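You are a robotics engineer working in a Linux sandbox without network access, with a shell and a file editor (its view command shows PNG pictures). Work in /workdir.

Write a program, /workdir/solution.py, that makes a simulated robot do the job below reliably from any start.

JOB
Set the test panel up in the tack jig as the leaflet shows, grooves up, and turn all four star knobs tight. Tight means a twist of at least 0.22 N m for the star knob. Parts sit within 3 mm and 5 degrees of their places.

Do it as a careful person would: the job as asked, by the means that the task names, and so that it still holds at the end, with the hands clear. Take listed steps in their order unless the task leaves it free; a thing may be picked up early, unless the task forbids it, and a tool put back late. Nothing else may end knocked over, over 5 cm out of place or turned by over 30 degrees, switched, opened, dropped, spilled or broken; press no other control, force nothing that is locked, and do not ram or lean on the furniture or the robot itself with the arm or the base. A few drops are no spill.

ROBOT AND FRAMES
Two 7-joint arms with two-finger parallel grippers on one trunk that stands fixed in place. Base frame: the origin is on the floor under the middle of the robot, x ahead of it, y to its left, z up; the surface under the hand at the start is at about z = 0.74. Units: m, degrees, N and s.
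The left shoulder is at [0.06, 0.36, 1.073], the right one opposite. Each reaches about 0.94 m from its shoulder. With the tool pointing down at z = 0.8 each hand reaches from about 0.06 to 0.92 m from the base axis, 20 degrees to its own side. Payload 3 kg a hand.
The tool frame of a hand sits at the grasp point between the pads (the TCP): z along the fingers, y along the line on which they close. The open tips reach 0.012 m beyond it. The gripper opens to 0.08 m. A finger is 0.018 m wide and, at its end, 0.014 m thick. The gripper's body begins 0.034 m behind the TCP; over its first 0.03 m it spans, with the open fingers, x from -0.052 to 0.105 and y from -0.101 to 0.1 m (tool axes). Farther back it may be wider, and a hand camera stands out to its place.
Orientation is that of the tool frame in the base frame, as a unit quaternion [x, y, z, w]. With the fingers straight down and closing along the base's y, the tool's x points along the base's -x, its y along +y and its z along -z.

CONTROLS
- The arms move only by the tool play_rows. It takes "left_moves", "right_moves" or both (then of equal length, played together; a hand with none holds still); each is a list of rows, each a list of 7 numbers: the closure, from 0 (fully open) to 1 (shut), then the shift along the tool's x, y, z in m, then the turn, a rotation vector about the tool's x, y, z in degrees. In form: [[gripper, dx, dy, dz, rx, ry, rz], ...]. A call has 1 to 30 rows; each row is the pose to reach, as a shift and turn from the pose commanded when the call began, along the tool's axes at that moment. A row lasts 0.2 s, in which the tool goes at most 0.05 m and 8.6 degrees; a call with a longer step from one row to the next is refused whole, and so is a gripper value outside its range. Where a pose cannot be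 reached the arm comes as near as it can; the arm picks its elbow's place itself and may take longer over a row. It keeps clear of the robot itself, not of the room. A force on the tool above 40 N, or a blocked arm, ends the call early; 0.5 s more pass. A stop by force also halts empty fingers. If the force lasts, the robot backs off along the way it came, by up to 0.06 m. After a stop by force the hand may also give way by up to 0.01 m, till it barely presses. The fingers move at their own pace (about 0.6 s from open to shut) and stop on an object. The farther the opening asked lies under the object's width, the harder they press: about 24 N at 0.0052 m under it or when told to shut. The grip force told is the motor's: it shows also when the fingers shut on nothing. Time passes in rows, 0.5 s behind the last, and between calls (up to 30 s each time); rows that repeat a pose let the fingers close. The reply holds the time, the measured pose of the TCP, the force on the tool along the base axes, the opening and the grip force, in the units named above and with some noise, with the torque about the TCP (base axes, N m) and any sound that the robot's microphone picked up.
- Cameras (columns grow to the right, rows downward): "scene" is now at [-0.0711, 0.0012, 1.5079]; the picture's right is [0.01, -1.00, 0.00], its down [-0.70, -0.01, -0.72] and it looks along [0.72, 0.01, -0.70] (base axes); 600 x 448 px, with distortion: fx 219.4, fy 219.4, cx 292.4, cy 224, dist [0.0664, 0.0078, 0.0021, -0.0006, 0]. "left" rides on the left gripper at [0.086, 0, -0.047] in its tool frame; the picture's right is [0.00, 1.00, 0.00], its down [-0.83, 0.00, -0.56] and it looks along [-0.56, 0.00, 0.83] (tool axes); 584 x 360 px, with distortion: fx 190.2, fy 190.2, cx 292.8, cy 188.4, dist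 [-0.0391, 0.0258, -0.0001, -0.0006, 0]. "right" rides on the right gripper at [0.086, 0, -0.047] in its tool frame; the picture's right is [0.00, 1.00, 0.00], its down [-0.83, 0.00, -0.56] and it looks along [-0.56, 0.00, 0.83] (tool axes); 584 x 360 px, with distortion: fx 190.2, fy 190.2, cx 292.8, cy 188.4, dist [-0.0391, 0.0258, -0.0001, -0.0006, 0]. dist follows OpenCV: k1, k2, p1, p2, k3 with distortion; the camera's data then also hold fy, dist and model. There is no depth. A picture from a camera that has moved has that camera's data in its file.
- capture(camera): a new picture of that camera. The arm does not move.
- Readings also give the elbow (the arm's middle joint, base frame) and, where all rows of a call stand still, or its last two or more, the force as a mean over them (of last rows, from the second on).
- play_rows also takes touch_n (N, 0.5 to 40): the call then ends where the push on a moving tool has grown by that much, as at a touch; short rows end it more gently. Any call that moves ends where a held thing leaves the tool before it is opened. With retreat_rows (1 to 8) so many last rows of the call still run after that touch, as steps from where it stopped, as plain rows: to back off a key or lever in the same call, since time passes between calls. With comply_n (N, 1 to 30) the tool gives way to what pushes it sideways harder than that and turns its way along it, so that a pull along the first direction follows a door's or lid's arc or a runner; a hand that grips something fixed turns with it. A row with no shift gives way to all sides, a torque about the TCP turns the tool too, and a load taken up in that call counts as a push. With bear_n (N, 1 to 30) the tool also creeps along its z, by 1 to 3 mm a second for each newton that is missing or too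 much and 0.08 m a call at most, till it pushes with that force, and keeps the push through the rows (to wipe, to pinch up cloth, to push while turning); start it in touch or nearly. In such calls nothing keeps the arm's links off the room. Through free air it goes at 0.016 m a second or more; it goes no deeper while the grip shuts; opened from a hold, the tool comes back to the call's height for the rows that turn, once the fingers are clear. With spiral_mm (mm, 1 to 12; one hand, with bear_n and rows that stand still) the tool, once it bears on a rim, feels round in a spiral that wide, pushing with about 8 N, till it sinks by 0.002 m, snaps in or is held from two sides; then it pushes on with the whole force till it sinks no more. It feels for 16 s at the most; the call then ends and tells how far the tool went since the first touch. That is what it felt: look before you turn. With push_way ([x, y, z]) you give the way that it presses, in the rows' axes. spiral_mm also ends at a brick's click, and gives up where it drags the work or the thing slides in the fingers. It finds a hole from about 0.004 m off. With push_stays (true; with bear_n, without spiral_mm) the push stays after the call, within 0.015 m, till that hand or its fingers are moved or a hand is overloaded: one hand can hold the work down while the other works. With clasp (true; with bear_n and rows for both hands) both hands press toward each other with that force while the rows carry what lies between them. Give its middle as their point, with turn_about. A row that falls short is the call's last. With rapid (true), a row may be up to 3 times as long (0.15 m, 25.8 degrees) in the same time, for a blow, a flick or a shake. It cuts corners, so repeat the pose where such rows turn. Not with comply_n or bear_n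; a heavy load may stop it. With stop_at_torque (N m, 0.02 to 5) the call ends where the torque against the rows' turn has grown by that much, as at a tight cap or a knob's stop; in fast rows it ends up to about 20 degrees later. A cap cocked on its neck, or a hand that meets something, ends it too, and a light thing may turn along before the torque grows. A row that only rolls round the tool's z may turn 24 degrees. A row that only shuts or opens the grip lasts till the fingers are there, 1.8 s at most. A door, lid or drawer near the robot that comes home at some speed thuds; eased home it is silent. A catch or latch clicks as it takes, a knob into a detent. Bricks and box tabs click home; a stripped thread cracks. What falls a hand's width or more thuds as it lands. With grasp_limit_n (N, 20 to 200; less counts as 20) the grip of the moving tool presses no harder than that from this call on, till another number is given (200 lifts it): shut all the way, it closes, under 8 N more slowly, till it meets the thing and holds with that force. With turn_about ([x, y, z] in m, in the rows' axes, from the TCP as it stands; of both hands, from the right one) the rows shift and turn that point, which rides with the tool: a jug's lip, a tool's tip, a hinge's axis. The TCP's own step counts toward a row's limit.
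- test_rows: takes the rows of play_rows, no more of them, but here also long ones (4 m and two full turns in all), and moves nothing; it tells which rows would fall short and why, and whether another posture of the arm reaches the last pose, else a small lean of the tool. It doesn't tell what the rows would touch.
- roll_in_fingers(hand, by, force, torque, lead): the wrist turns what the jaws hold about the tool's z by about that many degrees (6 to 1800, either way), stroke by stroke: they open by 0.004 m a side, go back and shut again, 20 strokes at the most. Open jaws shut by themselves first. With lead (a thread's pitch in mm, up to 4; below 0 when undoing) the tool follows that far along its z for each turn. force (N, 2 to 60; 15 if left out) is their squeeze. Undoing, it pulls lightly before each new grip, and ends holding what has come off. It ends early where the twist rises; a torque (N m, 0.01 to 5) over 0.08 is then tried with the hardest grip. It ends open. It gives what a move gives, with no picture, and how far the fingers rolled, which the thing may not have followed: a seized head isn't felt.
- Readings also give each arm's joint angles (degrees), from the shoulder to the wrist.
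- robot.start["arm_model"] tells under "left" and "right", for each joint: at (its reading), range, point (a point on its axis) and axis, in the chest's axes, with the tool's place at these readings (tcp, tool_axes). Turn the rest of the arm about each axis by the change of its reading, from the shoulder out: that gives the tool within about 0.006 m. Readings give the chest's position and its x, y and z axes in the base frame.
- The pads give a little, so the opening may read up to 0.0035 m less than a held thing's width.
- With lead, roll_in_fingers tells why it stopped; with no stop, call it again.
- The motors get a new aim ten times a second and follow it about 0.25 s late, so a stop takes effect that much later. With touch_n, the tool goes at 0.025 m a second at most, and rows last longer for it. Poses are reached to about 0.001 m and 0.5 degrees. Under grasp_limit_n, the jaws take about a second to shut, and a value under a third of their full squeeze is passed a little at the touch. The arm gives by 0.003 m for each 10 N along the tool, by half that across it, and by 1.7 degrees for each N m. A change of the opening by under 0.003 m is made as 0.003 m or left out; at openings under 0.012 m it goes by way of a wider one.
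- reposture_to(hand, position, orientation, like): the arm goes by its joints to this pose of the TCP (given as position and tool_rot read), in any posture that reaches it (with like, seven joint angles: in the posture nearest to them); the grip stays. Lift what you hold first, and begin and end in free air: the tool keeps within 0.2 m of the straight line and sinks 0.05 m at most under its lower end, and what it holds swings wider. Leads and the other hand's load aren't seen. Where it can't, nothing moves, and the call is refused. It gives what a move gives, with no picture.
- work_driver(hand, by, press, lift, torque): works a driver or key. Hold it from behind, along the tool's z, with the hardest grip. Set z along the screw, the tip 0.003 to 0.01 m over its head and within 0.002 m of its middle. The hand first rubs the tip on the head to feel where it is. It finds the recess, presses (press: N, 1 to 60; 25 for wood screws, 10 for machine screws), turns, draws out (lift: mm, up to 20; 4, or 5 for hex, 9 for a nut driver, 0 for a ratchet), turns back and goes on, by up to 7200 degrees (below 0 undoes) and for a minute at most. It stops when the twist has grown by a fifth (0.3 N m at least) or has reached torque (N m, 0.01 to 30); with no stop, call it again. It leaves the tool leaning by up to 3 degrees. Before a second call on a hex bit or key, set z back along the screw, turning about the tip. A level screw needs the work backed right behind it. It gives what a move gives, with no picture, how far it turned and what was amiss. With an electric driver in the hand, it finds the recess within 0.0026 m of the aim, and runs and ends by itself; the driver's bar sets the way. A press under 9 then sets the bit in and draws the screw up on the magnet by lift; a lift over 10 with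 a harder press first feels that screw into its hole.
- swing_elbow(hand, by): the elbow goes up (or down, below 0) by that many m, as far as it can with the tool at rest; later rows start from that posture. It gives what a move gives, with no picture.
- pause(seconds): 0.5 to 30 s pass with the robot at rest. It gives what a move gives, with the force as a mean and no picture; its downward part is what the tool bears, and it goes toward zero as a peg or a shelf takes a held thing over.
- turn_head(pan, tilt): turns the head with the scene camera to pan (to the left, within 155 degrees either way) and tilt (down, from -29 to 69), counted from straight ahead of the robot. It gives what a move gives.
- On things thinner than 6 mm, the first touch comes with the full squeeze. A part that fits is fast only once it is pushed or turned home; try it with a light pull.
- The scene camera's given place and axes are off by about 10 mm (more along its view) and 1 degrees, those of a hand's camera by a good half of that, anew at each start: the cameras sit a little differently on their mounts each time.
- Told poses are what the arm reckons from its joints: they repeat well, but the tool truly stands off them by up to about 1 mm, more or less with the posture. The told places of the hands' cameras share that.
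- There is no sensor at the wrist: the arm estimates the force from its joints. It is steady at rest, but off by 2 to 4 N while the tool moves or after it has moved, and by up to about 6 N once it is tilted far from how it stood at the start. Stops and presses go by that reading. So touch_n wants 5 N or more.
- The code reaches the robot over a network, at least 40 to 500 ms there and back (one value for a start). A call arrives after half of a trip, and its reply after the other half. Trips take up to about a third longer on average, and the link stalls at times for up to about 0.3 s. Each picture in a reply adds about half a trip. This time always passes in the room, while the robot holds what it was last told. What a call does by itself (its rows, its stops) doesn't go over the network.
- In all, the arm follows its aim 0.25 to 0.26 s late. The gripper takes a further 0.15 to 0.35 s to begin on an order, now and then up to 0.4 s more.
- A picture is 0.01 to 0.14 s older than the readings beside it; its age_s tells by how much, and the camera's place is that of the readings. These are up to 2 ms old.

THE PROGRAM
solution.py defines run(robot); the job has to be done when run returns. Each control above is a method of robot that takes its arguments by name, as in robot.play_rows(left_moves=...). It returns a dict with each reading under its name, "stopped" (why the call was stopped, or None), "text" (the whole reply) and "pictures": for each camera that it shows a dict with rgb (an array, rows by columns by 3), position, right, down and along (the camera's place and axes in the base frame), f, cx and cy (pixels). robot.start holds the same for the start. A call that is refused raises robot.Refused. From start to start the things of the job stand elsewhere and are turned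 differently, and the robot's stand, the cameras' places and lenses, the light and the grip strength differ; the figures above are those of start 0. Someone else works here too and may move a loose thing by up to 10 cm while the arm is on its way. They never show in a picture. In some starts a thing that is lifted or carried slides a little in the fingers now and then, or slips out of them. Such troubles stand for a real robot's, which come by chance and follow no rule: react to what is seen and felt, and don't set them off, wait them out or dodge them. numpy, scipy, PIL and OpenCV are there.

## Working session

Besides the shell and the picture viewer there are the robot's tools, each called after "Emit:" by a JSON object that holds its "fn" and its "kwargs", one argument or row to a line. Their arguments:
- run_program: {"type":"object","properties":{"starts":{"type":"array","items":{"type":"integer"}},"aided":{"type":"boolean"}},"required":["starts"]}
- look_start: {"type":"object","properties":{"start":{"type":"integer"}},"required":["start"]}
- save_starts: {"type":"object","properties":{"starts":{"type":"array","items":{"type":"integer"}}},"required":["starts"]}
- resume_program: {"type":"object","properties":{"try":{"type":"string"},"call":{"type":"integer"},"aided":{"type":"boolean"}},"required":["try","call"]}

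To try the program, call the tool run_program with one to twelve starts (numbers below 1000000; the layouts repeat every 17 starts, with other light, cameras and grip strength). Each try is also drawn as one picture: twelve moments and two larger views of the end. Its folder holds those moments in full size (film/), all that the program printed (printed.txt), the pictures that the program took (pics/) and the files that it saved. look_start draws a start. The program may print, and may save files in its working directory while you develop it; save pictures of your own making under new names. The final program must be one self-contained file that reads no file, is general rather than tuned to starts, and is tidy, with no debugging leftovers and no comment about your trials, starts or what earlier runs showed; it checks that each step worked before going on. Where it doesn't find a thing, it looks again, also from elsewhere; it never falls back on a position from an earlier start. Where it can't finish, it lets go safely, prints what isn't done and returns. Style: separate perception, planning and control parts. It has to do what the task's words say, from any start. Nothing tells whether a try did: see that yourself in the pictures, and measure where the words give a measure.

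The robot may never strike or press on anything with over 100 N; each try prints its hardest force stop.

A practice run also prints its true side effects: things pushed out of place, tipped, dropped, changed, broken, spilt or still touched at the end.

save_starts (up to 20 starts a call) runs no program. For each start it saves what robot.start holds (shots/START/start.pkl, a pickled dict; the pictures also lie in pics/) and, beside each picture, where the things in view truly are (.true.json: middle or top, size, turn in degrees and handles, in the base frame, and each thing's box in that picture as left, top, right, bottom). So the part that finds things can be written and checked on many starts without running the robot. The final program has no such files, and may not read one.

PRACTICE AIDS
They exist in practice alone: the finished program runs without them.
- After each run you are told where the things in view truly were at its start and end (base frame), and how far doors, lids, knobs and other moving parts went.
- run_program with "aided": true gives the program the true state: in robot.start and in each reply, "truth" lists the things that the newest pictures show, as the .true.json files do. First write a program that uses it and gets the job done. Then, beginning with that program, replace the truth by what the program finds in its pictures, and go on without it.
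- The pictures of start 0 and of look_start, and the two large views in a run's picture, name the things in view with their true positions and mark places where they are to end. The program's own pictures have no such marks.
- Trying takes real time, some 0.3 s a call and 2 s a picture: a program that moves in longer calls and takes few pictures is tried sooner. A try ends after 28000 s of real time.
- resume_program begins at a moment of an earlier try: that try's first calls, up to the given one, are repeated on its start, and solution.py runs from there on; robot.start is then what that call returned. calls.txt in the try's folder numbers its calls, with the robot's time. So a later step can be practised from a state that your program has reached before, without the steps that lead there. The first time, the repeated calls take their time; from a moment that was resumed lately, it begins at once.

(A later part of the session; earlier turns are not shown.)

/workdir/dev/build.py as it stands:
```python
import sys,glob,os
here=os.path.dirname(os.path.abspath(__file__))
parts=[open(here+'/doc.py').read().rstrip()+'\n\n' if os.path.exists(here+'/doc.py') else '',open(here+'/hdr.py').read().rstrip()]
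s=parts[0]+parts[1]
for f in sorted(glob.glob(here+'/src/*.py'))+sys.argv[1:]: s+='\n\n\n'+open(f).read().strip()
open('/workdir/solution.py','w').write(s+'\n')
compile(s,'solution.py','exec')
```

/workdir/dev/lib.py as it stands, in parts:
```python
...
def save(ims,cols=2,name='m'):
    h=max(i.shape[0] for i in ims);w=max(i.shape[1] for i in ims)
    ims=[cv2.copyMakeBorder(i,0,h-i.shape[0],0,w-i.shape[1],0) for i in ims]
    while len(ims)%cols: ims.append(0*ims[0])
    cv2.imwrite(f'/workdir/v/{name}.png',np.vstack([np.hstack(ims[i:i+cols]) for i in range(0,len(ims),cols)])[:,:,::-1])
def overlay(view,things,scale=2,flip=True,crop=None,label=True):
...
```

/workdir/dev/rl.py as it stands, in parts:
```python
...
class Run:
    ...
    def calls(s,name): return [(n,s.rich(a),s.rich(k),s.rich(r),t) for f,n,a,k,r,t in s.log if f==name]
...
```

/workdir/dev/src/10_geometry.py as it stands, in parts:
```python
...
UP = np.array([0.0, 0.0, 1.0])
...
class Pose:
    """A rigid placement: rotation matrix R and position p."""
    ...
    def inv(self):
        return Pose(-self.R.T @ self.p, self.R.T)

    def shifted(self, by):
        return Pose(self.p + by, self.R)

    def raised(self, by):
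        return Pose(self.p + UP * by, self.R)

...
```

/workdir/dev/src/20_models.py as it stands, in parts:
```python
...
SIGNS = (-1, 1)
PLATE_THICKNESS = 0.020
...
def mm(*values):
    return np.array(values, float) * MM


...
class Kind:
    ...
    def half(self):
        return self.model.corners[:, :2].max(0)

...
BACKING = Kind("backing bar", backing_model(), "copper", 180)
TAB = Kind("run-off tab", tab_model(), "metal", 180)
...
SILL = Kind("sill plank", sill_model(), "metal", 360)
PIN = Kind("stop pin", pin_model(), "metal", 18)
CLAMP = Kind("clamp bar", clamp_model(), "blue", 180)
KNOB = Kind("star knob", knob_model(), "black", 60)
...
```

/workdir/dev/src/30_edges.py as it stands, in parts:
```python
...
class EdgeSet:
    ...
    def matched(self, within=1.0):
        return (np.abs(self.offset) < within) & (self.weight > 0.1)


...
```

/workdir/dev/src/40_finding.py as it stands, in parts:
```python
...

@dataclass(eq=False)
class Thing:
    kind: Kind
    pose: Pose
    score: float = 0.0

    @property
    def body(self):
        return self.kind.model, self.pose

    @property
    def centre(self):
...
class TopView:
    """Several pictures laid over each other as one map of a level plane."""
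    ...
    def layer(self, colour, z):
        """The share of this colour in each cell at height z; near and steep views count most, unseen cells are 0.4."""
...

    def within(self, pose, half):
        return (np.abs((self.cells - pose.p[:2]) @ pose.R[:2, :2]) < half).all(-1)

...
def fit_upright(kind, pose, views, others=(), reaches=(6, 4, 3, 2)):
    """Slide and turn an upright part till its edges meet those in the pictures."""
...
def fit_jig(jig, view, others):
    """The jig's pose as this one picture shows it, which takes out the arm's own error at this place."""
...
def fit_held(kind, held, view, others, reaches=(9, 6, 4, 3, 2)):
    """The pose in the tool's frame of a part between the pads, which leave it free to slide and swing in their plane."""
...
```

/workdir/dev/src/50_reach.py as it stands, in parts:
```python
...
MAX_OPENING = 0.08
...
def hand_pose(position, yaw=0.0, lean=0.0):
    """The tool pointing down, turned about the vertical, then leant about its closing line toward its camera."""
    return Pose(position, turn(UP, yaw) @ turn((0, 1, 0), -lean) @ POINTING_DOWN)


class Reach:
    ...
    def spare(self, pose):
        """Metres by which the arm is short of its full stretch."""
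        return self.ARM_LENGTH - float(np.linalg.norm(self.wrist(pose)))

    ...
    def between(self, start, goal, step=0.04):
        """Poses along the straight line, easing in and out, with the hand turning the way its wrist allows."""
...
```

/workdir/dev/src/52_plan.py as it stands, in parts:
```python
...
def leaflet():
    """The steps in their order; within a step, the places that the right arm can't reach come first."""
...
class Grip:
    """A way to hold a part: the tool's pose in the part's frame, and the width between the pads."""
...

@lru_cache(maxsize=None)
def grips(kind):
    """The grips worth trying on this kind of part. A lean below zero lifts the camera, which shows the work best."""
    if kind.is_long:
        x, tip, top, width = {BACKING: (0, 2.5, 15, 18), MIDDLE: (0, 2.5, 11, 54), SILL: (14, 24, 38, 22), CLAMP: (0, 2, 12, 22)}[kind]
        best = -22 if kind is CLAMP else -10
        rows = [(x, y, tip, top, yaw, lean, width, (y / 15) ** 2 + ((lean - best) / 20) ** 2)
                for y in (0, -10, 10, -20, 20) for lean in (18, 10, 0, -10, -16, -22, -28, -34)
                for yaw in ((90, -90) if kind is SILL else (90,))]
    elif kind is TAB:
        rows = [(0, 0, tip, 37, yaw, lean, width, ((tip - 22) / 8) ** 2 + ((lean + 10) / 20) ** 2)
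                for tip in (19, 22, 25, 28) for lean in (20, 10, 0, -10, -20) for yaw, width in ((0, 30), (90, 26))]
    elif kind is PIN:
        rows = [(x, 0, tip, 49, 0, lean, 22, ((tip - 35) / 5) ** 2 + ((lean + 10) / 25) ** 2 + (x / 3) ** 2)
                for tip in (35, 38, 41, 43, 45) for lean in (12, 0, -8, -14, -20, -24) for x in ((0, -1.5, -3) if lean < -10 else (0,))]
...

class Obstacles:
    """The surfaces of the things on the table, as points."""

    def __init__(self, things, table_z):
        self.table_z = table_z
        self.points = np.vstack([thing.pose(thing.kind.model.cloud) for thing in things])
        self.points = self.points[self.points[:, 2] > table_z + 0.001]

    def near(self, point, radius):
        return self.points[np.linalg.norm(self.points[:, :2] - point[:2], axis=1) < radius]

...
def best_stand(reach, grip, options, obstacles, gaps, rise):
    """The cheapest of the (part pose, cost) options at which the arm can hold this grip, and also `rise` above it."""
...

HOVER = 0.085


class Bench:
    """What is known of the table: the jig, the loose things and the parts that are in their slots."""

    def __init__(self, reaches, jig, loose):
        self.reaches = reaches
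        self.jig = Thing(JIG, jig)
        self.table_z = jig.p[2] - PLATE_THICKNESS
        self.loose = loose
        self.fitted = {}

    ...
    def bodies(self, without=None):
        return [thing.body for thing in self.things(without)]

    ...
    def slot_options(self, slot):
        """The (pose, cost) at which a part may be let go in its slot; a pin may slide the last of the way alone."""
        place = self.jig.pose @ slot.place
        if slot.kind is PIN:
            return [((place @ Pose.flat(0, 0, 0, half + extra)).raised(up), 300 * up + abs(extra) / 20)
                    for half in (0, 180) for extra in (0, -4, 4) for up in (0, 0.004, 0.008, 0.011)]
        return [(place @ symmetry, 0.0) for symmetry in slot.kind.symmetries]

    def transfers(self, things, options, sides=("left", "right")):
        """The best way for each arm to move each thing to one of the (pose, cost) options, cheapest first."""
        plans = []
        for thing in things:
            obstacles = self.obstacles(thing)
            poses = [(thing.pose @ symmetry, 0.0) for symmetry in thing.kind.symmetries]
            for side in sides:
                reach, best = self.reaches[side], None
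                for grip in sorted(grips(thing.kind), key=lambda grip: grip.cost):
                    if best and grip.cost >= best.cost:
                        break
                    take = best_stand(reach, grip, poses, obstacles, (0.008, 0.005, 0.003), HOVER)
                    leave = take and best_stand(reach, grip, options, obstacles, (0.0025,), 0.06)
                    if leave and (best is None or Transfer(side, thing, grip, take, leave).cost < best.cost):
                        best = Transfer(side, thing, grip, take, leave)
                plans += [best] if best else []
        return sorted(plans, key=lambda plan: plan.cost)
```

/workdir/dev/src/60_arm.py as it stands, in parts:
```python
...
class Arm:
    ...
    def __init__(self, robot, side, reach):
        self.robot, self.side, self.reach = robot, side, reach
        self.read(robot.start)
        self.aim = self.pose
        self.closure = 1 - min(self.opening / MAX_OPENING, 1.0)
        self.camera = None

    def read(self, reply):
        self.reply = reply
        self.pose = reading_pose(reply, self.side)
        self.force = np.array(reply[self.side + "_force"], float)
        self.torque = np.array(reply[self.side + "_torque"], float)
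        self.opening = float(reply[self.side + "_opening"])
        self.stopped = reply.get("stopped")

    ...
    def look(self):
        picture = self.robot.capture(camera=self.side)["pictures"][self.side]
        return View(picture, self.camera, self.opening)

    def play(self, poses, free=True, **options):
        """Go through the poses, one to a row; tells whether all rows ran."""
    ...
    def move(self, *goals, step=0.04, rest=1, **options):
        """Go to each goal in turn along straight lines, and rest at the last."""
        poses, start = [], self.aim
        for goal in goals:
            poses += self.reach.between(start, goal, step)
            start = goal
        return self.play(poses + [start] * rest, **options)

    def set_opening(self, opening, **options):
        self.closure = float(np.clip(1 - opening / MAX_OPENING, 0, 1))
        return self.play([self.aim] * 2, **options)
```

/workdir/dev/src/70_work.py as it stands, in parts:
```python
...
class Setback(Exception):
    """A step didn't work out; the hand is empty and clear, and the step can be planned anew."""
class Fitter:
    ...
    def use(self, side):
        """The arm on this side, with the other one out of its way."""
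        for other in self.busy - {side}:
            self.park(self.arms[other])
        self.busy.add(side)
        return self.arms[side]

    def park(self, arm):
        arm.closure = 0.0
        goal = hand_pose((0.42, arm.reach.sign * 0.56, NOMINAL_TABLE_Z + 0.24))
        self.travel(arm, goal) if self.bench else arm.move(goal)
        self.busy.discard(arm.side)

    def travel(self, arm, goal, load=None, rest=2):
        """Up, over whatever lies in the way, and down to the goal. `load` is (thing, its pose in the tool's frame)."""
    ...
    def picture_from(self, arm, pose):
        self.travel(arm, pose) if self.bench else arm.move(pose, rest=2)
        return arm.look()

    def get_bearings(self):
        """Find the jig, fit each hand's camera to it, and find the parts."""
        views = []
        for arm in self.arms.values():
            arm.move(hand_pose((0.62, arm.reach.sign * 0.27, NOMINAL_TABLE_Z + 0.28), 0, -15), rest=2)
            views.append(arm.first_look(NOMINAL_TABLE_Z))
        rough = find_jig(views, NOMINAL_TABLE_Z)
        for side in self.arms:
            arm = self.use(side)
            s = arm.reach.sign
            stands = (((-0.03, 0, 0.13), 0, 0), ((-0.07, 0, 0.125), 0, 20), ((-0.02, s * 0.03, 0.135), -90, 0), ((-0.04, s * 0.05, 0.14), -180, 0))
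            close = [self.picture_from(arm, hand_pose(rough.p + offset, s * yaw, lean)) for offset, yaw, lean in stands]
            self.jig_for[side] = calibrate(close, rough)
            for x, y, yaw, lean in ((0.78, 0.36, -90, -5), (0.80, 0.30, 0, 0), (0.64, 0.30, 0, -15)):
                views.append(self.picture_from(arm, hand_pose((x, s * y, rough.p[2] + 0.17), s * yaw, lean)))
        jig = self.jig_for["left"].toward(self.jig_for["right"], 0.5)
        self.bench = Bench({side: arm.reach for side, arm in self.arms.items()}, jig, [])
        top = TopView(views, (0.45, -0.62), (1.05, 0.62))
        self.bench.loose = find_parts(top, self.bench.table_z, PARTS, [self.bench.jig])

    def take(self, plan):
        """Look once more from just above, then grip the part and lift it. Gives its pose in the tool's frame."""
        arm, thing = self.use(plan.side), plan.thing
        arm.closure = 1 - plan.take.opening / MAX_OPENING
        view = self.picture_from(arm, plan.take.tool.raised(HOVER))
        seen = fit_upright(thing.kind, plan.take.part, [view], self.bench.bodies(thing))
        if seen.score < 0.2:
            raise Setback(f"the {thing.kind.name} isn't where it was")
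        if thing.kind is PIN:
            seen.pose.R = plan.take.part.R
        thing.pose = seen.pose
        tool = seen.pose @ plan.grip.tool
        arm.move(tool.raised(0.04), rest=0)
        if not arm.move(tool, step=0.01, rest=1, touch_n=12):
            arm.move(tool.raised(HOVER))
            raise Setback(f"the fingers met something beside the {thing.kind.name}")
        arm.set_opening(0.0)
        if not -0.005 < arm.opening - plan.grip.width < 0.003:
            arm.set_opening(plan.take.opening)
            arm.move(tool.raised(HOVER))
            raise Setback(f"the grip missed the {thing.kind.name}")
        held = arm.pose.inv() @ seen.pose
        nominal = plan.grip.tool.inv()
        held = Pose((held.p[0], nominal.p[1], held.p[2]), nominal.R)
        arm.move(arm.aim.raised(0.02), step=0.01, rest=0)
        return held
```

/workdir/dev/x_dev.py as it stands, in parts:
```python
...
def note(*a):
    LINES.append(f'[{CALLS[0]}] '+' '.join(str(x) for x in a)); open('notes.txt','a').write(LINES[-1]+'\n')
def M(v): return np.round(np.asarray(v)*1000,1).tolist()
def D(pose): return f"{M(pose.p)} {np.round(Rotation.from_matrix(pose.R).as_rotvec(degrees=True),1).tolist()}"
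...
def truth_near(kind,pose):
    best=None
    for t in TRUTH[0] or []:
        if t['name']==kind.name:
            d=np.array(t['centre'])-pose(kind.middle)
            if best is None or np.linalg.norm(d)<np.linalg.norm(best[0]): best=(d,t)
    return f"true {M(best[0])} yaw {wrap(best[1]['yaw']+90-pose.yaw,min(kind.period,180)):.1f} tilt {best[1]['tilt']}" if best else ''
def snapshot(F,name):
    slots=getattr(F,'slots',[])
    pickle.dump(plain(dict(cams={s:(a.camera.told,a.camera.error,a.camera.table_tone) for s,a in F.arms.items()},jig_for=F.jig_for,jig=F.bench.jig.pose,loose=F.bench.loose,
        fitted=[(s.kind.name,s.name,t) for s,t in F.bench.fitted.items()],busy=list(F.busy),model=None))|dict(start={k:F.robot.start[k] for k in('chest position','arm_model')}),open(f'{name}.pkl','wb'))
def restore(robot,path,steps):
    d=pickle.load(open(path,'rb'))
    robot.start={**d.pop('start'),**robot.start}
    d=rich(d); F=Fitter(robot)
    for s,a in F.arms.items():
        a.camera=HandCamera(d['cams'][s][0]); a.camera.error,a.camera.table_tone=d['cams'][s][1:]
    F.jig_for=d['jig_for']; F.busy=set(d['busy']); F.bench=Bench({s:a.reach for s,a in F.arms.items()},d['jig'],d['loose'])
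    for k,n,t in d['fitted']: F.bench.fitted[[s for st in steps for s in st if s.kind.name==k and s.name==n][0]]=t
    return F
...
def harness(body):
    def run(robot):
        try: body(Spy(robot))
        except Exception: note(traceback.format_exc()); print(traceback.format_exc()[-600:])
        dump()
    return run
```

View /workdir/v/m.png

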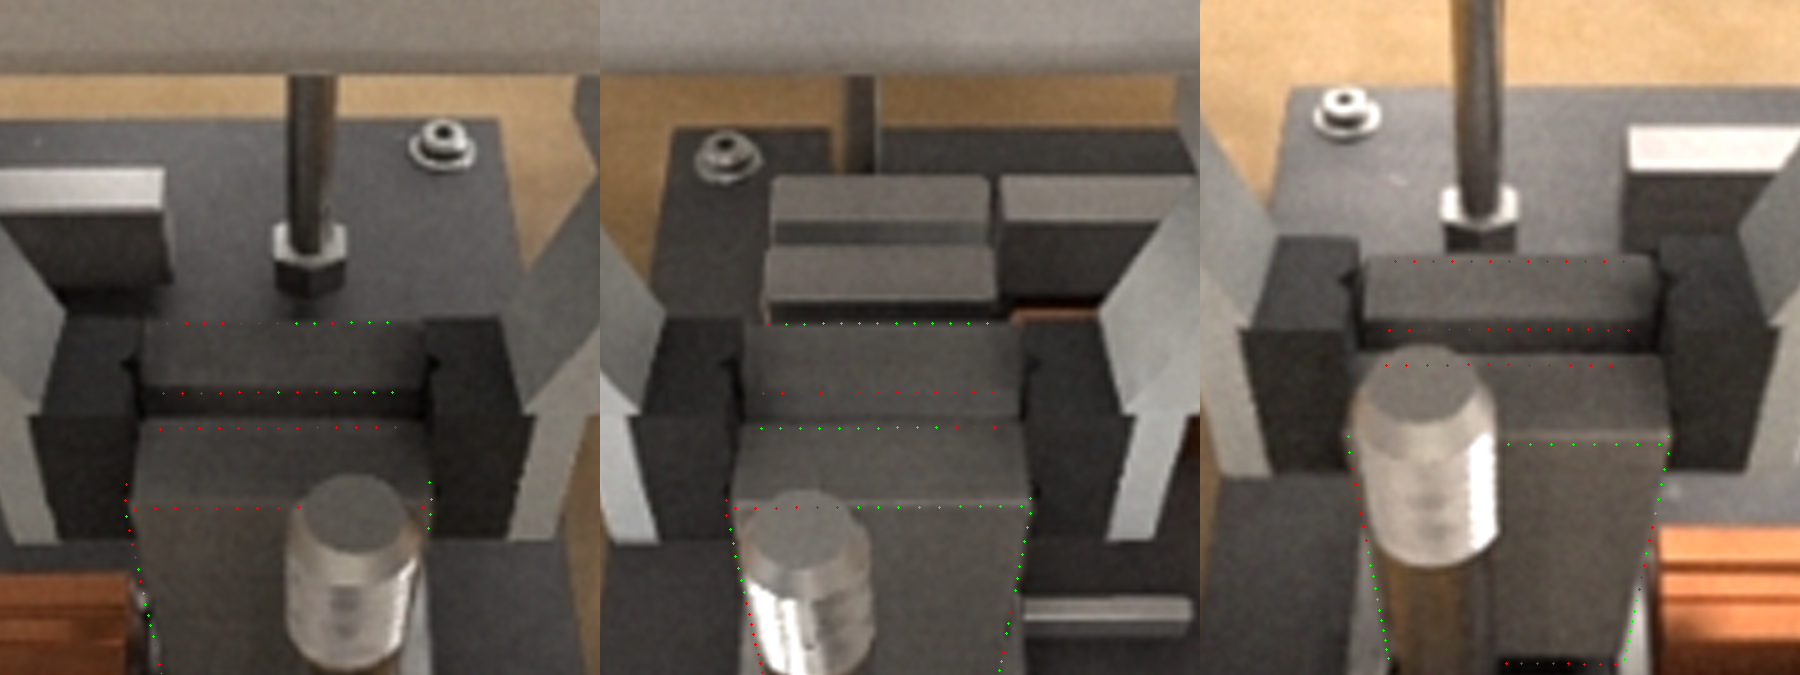

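```bash
cd /workdir/dev; python - <<'EOF'
p='src/52_plan.py'; s=open(p).read()
s=s.replace('''class Obstacles:
    """The surfaces''','''@lru_cache(maxsize=None)
def presses(kind):
    """Ways to set both finger tips on the top of a long part, one behind the other along its length."""
    made = []
    for yaw, lean in itertools.product((0, 180), (0, -12, -24, -30, -35, -40, -44)):
        tool = hand_pose((0, 0, 0), yaw, lean)
        corner = tool((-0.009 if lean else 0, 0, 0.012))
        spot = np.array([0.014 if kind is SILL else 0.006 if kind is BACKING and lean else 0, 0, kind.height])
        made.append(Grip(tool.shifted(spot - corner), 0.06, (lean / 30) ** 2))
    return made


class Obstacles:
    """The surfaces''')
s=s.replace('''HOVER = 0.085
''','''@dataclass(eq=False)
class Drag:
    side: str
    thing: Thing
    press: Grip
    shifts: list


HOVER = 0.085
TAKING_GAPS = (0.008, 0.005, 0.003)
''')
s=s.replace("obstacles, (0.008, 0.005, 0.003), HOVER)","obstacles, TAKING_GAPS, HOVER)")
s=s.replace('''    def __init__(self, reaches, jig, loose):
        self.reaches = reaches''','''    def __init__(self, reaches, jig, outline):
        self.reaches, self.outline = reaches, outline''').replace("        self.loose = loose\n","        self.loose = []\n")
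s+='''
    def has_room(self, kind, pose, obstacles, gap):
        """Whether a part could stand at this pose, well on the table and this far from everything else."""
        corners = pose([(a * kind.half[0], b * kind.half[1], 0) for a in SIGNS for b in SIGNS])
        if min(cv2.pointPolygonTest(self.outline, tuple(corner[:2]), True) for corner in corners) < 0.012:
            return False
        local = pose.inv()(obstacles.near(pose.p, 0.2))[:, :2]
        return not (np.abs(local) < kind.half + gap).all(1).any()

    def free_spots(self, thing, sides, count=3):
        """Free (pose, cost) on the table for this thing that these arms reach well, near the jig's front."""
        obstacles, front = self.obstacles(thing), self.jig.pose((-0.17, 0, -PLATE_THICKNESS))
        offsets = sorted(itertools.product(np.arange(-0.03, 0.25, 0.015), np.arange(-0.45, 0.46, 0.03)), key=lambda v: np.hypot(*v))
        spots = []
        for gap, offset in itertools.product((0.035, 0.02), offsets):
            pose = Pose(front + (*offset, 0), self.jig.pose.R)
            reached = all(self.reaches[side].spare(hand_pose(pose.p + UP * 0.02)) > 0.03 for side in sides)
            if reached and self.has_room(thing.kind, pose, obstacles, gap):
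                spots.append(pose)
                if len(spots) == count:
                    break
        return spots

    def relay(self, things, slot, open_slots):
        """A move by one arm to a place from which the other arm can take the part on to its slot."""
        for thing in sorted(things, key=lambda thing: np.linalg.norm(thing.pose.p - self.jig.pose.p)):
            holes = [self.jig.pose @ other.place for other in open_slots if other.kind is PIN and other.place.p[0] < 0]
            for spot in holes + self.free_spots(thing, self.reaches):
                options = [(spot @ symmetry, 0.0) for symmetry in thing.kind.symmetries]
                first = self.transfers([thing], options)
                if first and self.could_go_on(thing, first[0].leave.part, slot):
                    return first[0]
        return None

    def could_go_on(self, thing, pose, slot):
        before, thing.pose = thing.pose, pose
        onward = self.transfers([thing], self.slot_options(slot))
        thing.pose = before
        return bool(onward)

    def drag(self, things):
        """A short slide over the table, lengthwise and then across, after which a long part is easy to grip."""
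        slides = sorted(itertools.product(np.arange(-0.18, 0.181, 0.012), np.arange(-0.12, 0.121, 0.03)),
                        key=lambda v: abs(v[0]) + 1.5 * abs(v[1]))
        for limit, thing in itertools.product((0.3, 1.0, 2.5), things):
            obstacles = self.obstacles(thing)
            side = min(self.reaches, key=lambda side: np.linalg.norm(self.reaches[side].shoulder - thing.pose.p))
            reach, grip = self.reaches[side], min(grips(thing.kind), key=lambda grip: grip.cost)
            for across, along in slides:
                shifts = [thing.pose.R @ (0, along, 0), thing.pose.R @ (across, along, 0)]
                goal = thing.pose.shifted(shifts[1])
                options = [(goal @ symmetry, 0.0) for symmetry in thing.kind.symmetries]
                stand = best_stand(reach, grip, options, obstacles, TAKING_GAPS[:1], HOVER)
                if stand is None or stand.cost > limit or np.linalg.norm(shifts[1]) < 0.01:
                    continue
                way = [shifts[0] * t for t in np.linspace(0, 1, 5)] + [shifts[0] + (shifts[1] - shifts[0]) * t for t in np.linspace(0, 1, 12)]
                if not all(self.has_room(thing.kind, thing.pose.shifted(v), obstacles, min(0.006, np.linalg.norm(v) / 3 - 0.002)) for v in way):
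                    continue
                for press in sorted(presses(thing.kind), key=lambda press: press.cost):
                    stands = (best_stand(reach, press, [(thing.pose.shifted(v), 0.0)], obstacles, (0.0,), 0.05) for v in way)
                    if all(stand and stand.cost < 2.5 for stand in stands):
                        return Drag(side, thing, press, shifts)
        return None
'''
open(p,'w').write(s)

p='src/40_finding.py'; s=open(p).read()
s=s.replace('''    def within(self, pose, half):''','''    def table_outline(self, z):
        """The convex outline of the table top."""
        mask = cv2.morphologyEx((self.layer("table", z) > 0.6).astype(np.uint8), cv2.MORPH_OPEN, np.ones((7, 7)))
        _, labels, stats, _ = cv2.connectedComponentsWithStats(mask)
        large = np.isin(labels, 1 + np.flatnonzero(stats[1:, 4] > 0.2 * stats[1:, 4].max()))
        return cv2.convexHull(self.cells[large].astype(np.float32))

    def within(self, pose, half):''')
open(p,'w').write(s)

p='src/70_work.py'; s=open(p).read()
s=s.replace('''        self.bench = Bench({side: arm.reach for side, arm in self.arms.items()}, jig, [])
        top = TopView(views, (0.45, -0.62), (1.05, 0.62))
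''','''        top = TopView(views, (0.45, -0.62), (1.05, 0.62))
        self.bench = Bench({side: arm.reach for side, arm in self.arms.items()}, jig, top.table_outline(jig.p[2] - PLATE_THICKNESS))
''')
a=s.index('    def take(self, plan):')
s=s[:a]+'''    def sight(self, arm, thing, expected, tool):
        """Look at a loose part once more from just above, and bring its pose up to date."""
        view = self.picture_from(arm, tool)
        seen = fit_upright(thing.kind, expected, [view], self.bench.bodies(thing))
        if seen.score < 0.2:
            raise Setback(f"the {thing.kind.name} isn't where it was")
        thing.pose = Pose(seen.pose.p, expected.R) if thing.kind is PIN else seen.pose

    def take(self, plan):
        """Grip the part and lift it. Gives its pose in the tool's frame."""
        arm, thing = self.use(plan.side), plan.thing
        arm.closure = 1 - plan.take.opening / MAX_OPENING
        self.sight(arm, thing, plan.take.part, plan.take.tool.raised(HOVER))
        tool = thing.pose @ plan.grip.tool
        arm.move(tool.raised(0.04), rest=0)
        if not arm.move(tool, step=0.01, rest=1, touch_n=12):
            arm.move(tool.raised(HOVER))
            raise Setback(f"the fingers met something beside the {thing.kind.name}")
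        arm.set_opening(0.0)
        if not -0.005 < arm.opening - plan.grip.width < 0.003:
            arm.set_opening(plan.take.opening)
            arm.move(tool.raised(HOVER))
            raise Setback(f"the grip missed the {thing.kind.name}")
        held, nominal = arm.pose.inv() @ thing.pose, plan.grip.tool.inv()
        arm.move(arm.aim.raised(0.02), step=0.01, rest=0)
        return Pose((held.p[0], nominal.p[1], held.p[2]), nominal.R)

    def drag(self, plan):
        """Slide a long part over the table under the finger tips."""
        arm, thing = self.use(plan.side), plan.thing
        arm.closure = 1 - plan.press.width / MAX_OPENING
        self.sight(arm, thing, thing.pose, (thing.pose @ plan.press.tool).raised(0.05))
        tool = thing.pose @ plan.press.tool
        arm.move(tool.raised(0.008), rest=0)
        arm.move(tool.raised(-0.004), step=0.002, rest=0, touch_n=6, free=False)
        start = arm.aim
        way = [start] * 3
        for shift in plan.shifts:
            way += arm.reach.between(way[-1], start.shifted(shift), 0.01)
        arm.play(way + way[-1:], free=False, bear_n=9, push_way=arm.local(-UP))
        arm.aim = arm.pose
        thing.pose = thing.pose.shifted((arm.pose.p - tool.p) * (1, 1, 0))
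        arm.move(arm.aim.raised(0.05), step=0.02, rest=0)

    def lower(self, arm, tool):
        """Let the load down to the tool pose till it touches; gives how far above that pose it ended."""
        arm.move(tool.raised(-0.002), step=0.003, rest=0, touch_n=6, free=False)
        return arm.pose.p[2] - tool.p[2]

    def let_go(self, arm, opening):
        arm.aim = arm.pose
        arm.set_opening(opening)
        arm.move(arm.aim.raised(0.06), step=0.02, rest=2)

    def set_down(self, plan, held):
        """Put the part that is held on the table, or in a spare hole."""
        arm, thing = self.arms[plan.side], plan.thing
        tool = plan.leave.part @ held.inv()
        self.travel(arm, tool.raised(0.022 if thing.kind is PIN else 0.01), (thing, held))
        if self.lower(arm, tool) > 0.003:
            self.feel_in(arm)
        thing.pose = Pose((*(arm.pose @ held).p[:2], plan.leave.part.p[2]), plan.leave.part.R)
        self.let_go(arm, plan.leave.opening)

    def feel_in(self, arm):
        arm.play([arm.aim] * 3, free=False, bear_n=8, spiral_mm=3, push_way=arm.local(-UP))
        arm.aim = arm.pose

    def insert(self, plan, held, slot):
        """Bring the part that is held into its slot, and keep hold of it."""
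        arm, thing, bench = self.arms[plan.side], plan.thing, self.bench
        place = bench.jig.pose.inv() @ plan.leave.part
        early = place.p[2] - slot.place.p[2]
        above = slot.entry - early + 0.006
        aside = slot.place.R @ (0.0015, 0, 0) if slot.kind is SILL else np.zeros(3)
        if slot.kind is PIN:
            aside, above = np.array([np.sign(place.p[0]) * 0.004, 0, 0]), above + 0.04
        self.travel(arm, (self.jig_for[arm.side] @ place.shifted(aside) @ held.inv()).raised(above), (thing, held))
        if slot.kind is PIN:
            above -= 0.04
            arm.move(arm.aim.raised(-0.04), step=0.01, rest=2)
        view = arm.look()
        others = bench.bodies(thing)
        seen, edges = fit_held(thing.kind, held, view, others)
        jig, _ = fit_jig(self.jig_for[arm.side], view, others[1:] + [(thing.kind.model, view.tool @ held)])
        note(' vision',D(seen@held.inv()),f'{edges.matched().mean():.2f}/{len(edges.index)}','jig',D(self.jig_for[arm.side].inv()@jig),truth_near(thing.kind,view.tool@held),'open',arm.opening)
        tool = jig @ place @ held.inv()
        aside = aside if slot.kind is SILL else 0 * aside
        for dx, dy in ((0, 0), (0, 1.3), (0, -1.3), (1.3, 0), (-1.3, 0), (0, 2.6), (0, -2.6)):
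            spot = tool.shifted(jig.R @ (aside + mm(dx, dy, 0)))
            arm.move(spot.raised(above - 0.003), step=0.005)
            short = self.lower(arm, spot)
            note('  lower',dx,dy,M(arm.pose.p-tool.p),arm.force)
            if short > 0.002 and slot.kind in (BACKING, TAB, PIN, CLAMP, KNOB) and not early:
                self.feel_in(arm)
                short = arm.pose.p[2] - tool.p[2]
                note('  spiral',M(arm.pose.p-tool.p),arm.force)
            if short < 0.002 or slot.kind is KNOB:
                break
            arm.move(arm.pose.raised(0.003), rest=0)
        if slot.kind is SILL:
            final = tool.shifted(jig.R @ mm(0, dy, 0))
            arm.move(arm.aim.raised(0.0015), final.raised(0.001), step=0.001, rest=1, free=False)
            self.lower(arm, final)
            note('  slide',M(arm.pose.p-tool.p),arm.force)
        return jig @ slot.place

    def fill(self, slot, open_slots):
        bench = self.bench
        for _ in range(6):
            things = [thing for thing in bench.loose if thing.kind is slot.kind]
            plans = bench.transfers(things, bench.slot_options(slot))
            if plans:
                plan = plans[0]
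                note(slot.kind.name,slot.name,plan.side,round(plan.cost,1),M(plan.grip.tool.p),'lean',round(np.degrees(np.arcsin(plan.grip.tool.R[2,0]))))
                place = self.insert(plan, self.take(plan), slot)
                arm = self.arms[plan.side]
                if slot.kind is KNOB:
                    self.screw(arm, plan, place)
                self.let_go(arm, plan.leave.opening)
                arm.look()
                bench.loose.remove(plan.thing)
                bench.fitted[slot] = Thing(slot.kind, bench.jig.pose @ slot.place)
                note(' end',truth_near(slot.kind,bench.jig.pose @ slot.place))
                return
            relay = bench.relay(things, slot, open_slots)
            if relay:
                note('relay',slot.kind.name,relay.side,M(relay.leave.part.p))
                self.set_down(relay, self.take(relay))
                continue
            drag = bench.drag(things) if slot.kind.is_long else None
            if not drag:
                break
            note('drag',slot.kind.name,M(drag.thing.pose.p),M(drag.shifts),'lean',round(np.degrees(np.arcsin(drag.press.tool.R[2,0]))))
            self.drag(drag)
        raise Setback(f"found no way to fit the {slot.name} {slot.kind.name}")
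'''
open(p,'w').write(s)
p='src/60_arm.py'; s=open(p).read()
s=s.replace('''    def set_opening(''','''    def local(self, way):
        return (way @ self.aim.R).tolist()

    def set_opening(''')
open(p,'w').write(s)
p='x_dev.py'; s=open(p).read()
s=s.replace("busy=list(F.busy),model=None","busy=list(F.busy),outline=F.bench.outline")
s=s.replace("d['jig'],d['loose'])","d['jig'],d['outline']); F.bench.loose=d['loose']")
open(p,'w').write(s)
EOF
cat > x_exp.py <<'EOF'
def main(robot):
    F=Fitter(robot); F.get_bearings(); B=F.bench
    note('jig',{s:D(j) for s,j in F.jig_for.items()},len(B.loose)); 
    for i,step in enumerate(leaflet()[:6]):
        snapshot(F,f's{i}'); note('snapshot',i)
        for slot in step:
            F.fill(slot,[s for s in step if s not in B.fitted and s is not slot])
    snapshot(F,'s6'); note('snapshot 6')
    for a in F.arms.values(): F.park(a)
run=harness(main)
EOF
python build.py x_dev.py x_exp.py
```

```text
(no output)
```

Emit:
{"fn": "run_program", "kwargs": {
  "starts": [0],
  "aided": true
}}

```text
start 0: the program ran to its end; ended at 131 s after 58 calls; force stops 0; side effects: none; picture: runs/008_start0/film.png
truly, at the start (base frame, m): stop pin middle [0.743, -0.17, 0.77], turned -82.0 degrees; stop pin middle [0.75, -0.221, 0.77], turned -82.0 degrees; stop pin middle [0.758, -0.273, 0.77], turned -82.0 degrees; stop pin middle [0.765, -0.324, 0.77], turned -82.0 degrees; backing bar middle [0.571, 0.332, 0.747], turned -81.0 degrees; sill plank middle [0.893, 0.319, 0.759], turned -104.0 degrees; clamp bar middle [0.82, -0.27, 0.746], turned -93.0 degrees; backing bar middle [0.618, 0.307, 0.747], turned -91.0 degrees; sill plank middle [0.677, 0.298, 0.759], turned 96.0 degrees; clamp bar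 middle [0.927, -0.268, 0.746], turned -84.0 degrees; middle plank middle [0.797, 0.366, 0.751], turned -94.0 degrees; run-off tab middle [0.591, -0.084, 0.758], turned -72.0 degrees; run-off tab middle [0.563, -0.179, 0.758], turned -92.0 degrees; run-off tab middle [0.587, -0.27, 0.758], turned -86.0 degrees; run-off tab middle [0.621, -0.331, 0.758], turned -94.0 degrees; star knob middle [0.642, -0.153, 0.753], turned -8.0 degrees
truly, at the end (base frame, m): stop pin middle [0.743, -0.17, 0.77], turned -82.0 degrees; stop pin middle [0.75, -0.221, 0.77], turned -82.0 degrees; stop pin middle [0.758, -0.273, 0.77], turned -82.0 degrees; stop pin middle [0.765, -0.324, 0.77], turned -82.0 degrees; backing bar middle [0.782, 0.05, 0.767], turned 90.0 degrees; sill plank middle [0.893, 0.319, 0.759], turned -104.0 degrees; clamp bar middle [0.82, -0.27, 0.746], turned -93.0 degrees; backing bar middle [0.603, 0.308, 0.747], turned -89.0 degrees; sill plank middle [0.677, 0.298, 0.759], turned 96.0 degrees; clamp bar middle [0.927, -0.268, 0.746], turned -84.0 degrees; middle plank middle [0.797, 0.366, 0.751], turned -94.0 degrees; run-off tab middle [0.591, -0.084, 0.758], turned -72.0 degrees; run-off tab middle [0.563, -0.179, 0.758], turned -92.0 degrees; run-off tab middle [0.587, -0.27, 0.758], turned -86.0 degrees; run-off tab middle [0.621, -0.331, 0.758], turned -94.0 degrees; star knob middle [0.642, -0.153, 0.753], turned -8.0 degrees
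 s not in B.fitted and s is not slot])
    ~~~~~~^^^^^^^^^^^^^^^^^^^^^^^^^^^^^^^^^^^^^^^^^^^^^^^^^^^^^^^^^^^^^^^
  File "solution.py", line 1394, in fill
    place = self.insert(plan, self.take(plan), slot)
                              ~~~~~~~~~^^^^^^
  File "solution.py", line 1291, in take
    self.sight(arm, thing, plan.take.part, plan.take.tool.raised(HOVER))
    ~~~~~~~~~~^^^^^^^^^^^^^^^^^^^^^^^^^^^^^^^^^^^^^^^^^^^^^^^^^^^^^^^^^^
  File "solution.py", line 1284, in sight
    raise Setback(f"the {thing.kind.name} isn't where it was")
<run_path>.Setback: the backing bar isn't where it was
```

```bash
cd /workdir; cat runs/008_start0/notes.txt | cut -c1-230
```

```text
[34] jig {'left': '[755.2, 49.2, 760.1] [0.0, 0.0, -0.2]', 'right': '[755.7, 49.7, 758.9] [0.0, 0.0, -0.1]'} 20
[34] snapshot 0
[34] backing bar far left 0.6 [0.0, 0.7, 15.9] lean 10
[44]  vision [0.3, -0.3, -0.0] [0.0, -0.1, -0.1] 0.87/158 jig [-0.0, 0.6, 0.2] [0.0, 0.0, 0.0] true [0.2, -0.4, 0.6] yaw 0.4 tilt 0 open 0.0179
[46]   lower 0 0 [0.4, 0.3, 2.5] [ 0.7 -1.1 -2.8]
[47]   spiral [0.1, 0.9, -0.8] [-1.2  0.   0.6]
[50]  end true [-0.4, 0.6, 0.0] yaw 0.2 tilt 0
[50] drag backing bar [617.6, 306.6, 739.5] [[0.0, 0.0, 0.0], [-24.0, 0.4, 0.0]] lean 0
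[56] backing bar near left 0.1 [0.0, 0.7, 15.9] lean 10
[58] Traceback (most recent call last):
  File "solution.py", line 1497, in run
    try: body(Spy(robot))
         ~~~~^^^^^^^^^^^^
  File "solution.py", line 1509, in main
    F.fill(slot,[s for s in step if s not in B.fitted and s is not slot])
    ~~~~~~^^^^^^^^^^^^^^^^^^^^^^^^^^^^^^^^^^^^^^^^^^^^^^^^^^^^^^^^^^^^^^^
  File "solution.py", line 1394, in fill
    place = self.insert(plan, self.take(plan), slot)
                              ~~~~~~~~~^^^^^^
  File "solution.py", line 1291, in take
    self.sight(arm, thing, plan.take.part, plan.take.tool.raised(HOVER))
    ~~~~~~~~~~^^^^^^^^^^^^^^^^^^^^^^^^^^^^^^^^^^^^^^^^^^^^^^^^^^^^^^^^^^
  File "solution.py", line 1284, in sight
    raise Setback(f"the {thing.kind.name} isn't where it was")
<run_path>.Setback: the backing bar isn't where it was
```

```bash
cd /workdir; sed -n '/^\[4[3-7]\]/p;/^\[5[1-7]\]/p' runs/008_start0/trace.txt | cut -c1-300; cd dev; python - <<'EOF'
from rl import *
R=Run('008'); ims=[]
for n,a,k,r,t in R.calls('fit_upright')[-2:]:
    print(n,D(a[1]),D(r.pose),r.score,[ (x['centre'],x['yaw']) for x in t if x['name']=='backing bar'])
    ims.append(overlay(a[2][0],[r],1.5))
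save(ims)
EOF
```

```text
[43] t=100.4 play_rows left n=11 {} p=[782.2, 49.4, 786.4] F=[0.1, -1.4, -1.8] T=[0.1, -0.02, -0.21] open=0.0179 grip=23.9 j4=59.2 j7=100.7 stop=None []
[45] t=101.6 play_rows left n=2 {} p=[782.1, 50.1, 783.9] F=[0.3, -1.7, -1.9] T=[0.17, 0.11, -0.08] open=0.0179 grip=24.0 j4=59.4 j7=101.0 stop=None []
[46] t=103.3 play_rows left n=6 {'touch_n': 6} p=[782.6, 50.4, 778.2] F=[0.7, -1.1, -2.8] T=[0.06, 0.11, -0.17] open=0.0179 grip=24.3 j4=58.2 j7=100.9 stop=stopped in row 6 (left hand): the force on the tool changed by as much as was asked; the commanded pose now lies on the row's line, as far along
[47] t=108.3 play_rows left n=3 {'bear_n': 8, 'spiral_mm': 3, 'push_way': [-0.17339259128731865, -0.0014096958641245383, 0.984851776687355]} p=[782.3, 51.0, 774.9] F=[-1.2, 0.0, 0.6] T=[0.22, -0.18, -0.03] open=0.0179 grip=23.9 j4=57.4 j7=101.4 stop=stopped in row 3 (left hand): it sank and bears ag
[51] t=118.1 play_rows left n=23 {} p=[617.7, 307.1, 815.9] F=[1.8, -0.4, 1.4] T=[0.08, 0.17, -0.08] open=0.0599 grip=0.1 j4=124.9 j7=3.1 stop=None []
[53] t=119.7 play_rows left n=4 {} p=[619.1, 306.9, 774.1] F=[0.0, -1.3, 1.7] T=[0.11, 0.08, -0.06] open=0.0599 grip=0.0 j4=123.1 j7=2.4 stop=None []
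[54] t=121.8 play_rows left n=8 {'touch_n': 6} p=[619.3, 306.9, 767.5] F=[1.6, 0.5, 2.2] T=[-0.04, 0.21, -0.1] open=0.0599 grip=0.1 j4=122.8 j7=2.5 stop=stopped in row 7 (left hand): the force on the tool changed by as much as was asked; the commanded pose now lies on the row's line, as far along as
[55] t=124.4 play_rows left n=10 {'bear_n': 9, 'push_way': [0.0020217513245870764, 0.0019777567359214824, 0.9999960004919398]} p=[597.6, 307.3, 767.1] F=[5.5, -0.2, 10.5] T=[0.19, 0.4, -0.2] open=0.0598 grip=0.1 j4=127.6 j7=2.7 stop=None []
[56] t=126.0 play_rows left n=5 {} p=[594.9, 307.0, 812.6] F=[-0.1, -2.2, -1.6] T=[0.17, 0.11, -0.22] open=0.0599 grip=0.0 j4=129.4 j7=2.9 stop=None []
[57] t=131.0 play_rows left n=20 {} p=[598.7, 306.6, 840.6] F=[0.0, -0.8, -1.1] T=[0.02, 0.05, -0.11] open=0.0339 grip=0.1 j4=127.4 j7=-65.1 stop=None []
52 [617.6, 306.6, 739.5] [0.0, 0.0, -0.8] [618.9, 307.0, 739.5] [0.0, 0.0, -1.1] 0.46410520660676435 [([0.782, 0.05, 0.767], 90.0), ([0.618, 0.307, 0.747], -91.0)]
58 [597.6, 307.3, 739.5] [0.0, 0.0, 178.9] [597.8, 307.1, 739.5] [-0.0, -0.0, -179.6] 0.08580461429004786 [([0.782, 0.05, 0.767], 90.0), ([0.603, 0.308, 0.747], -89.0)]
```

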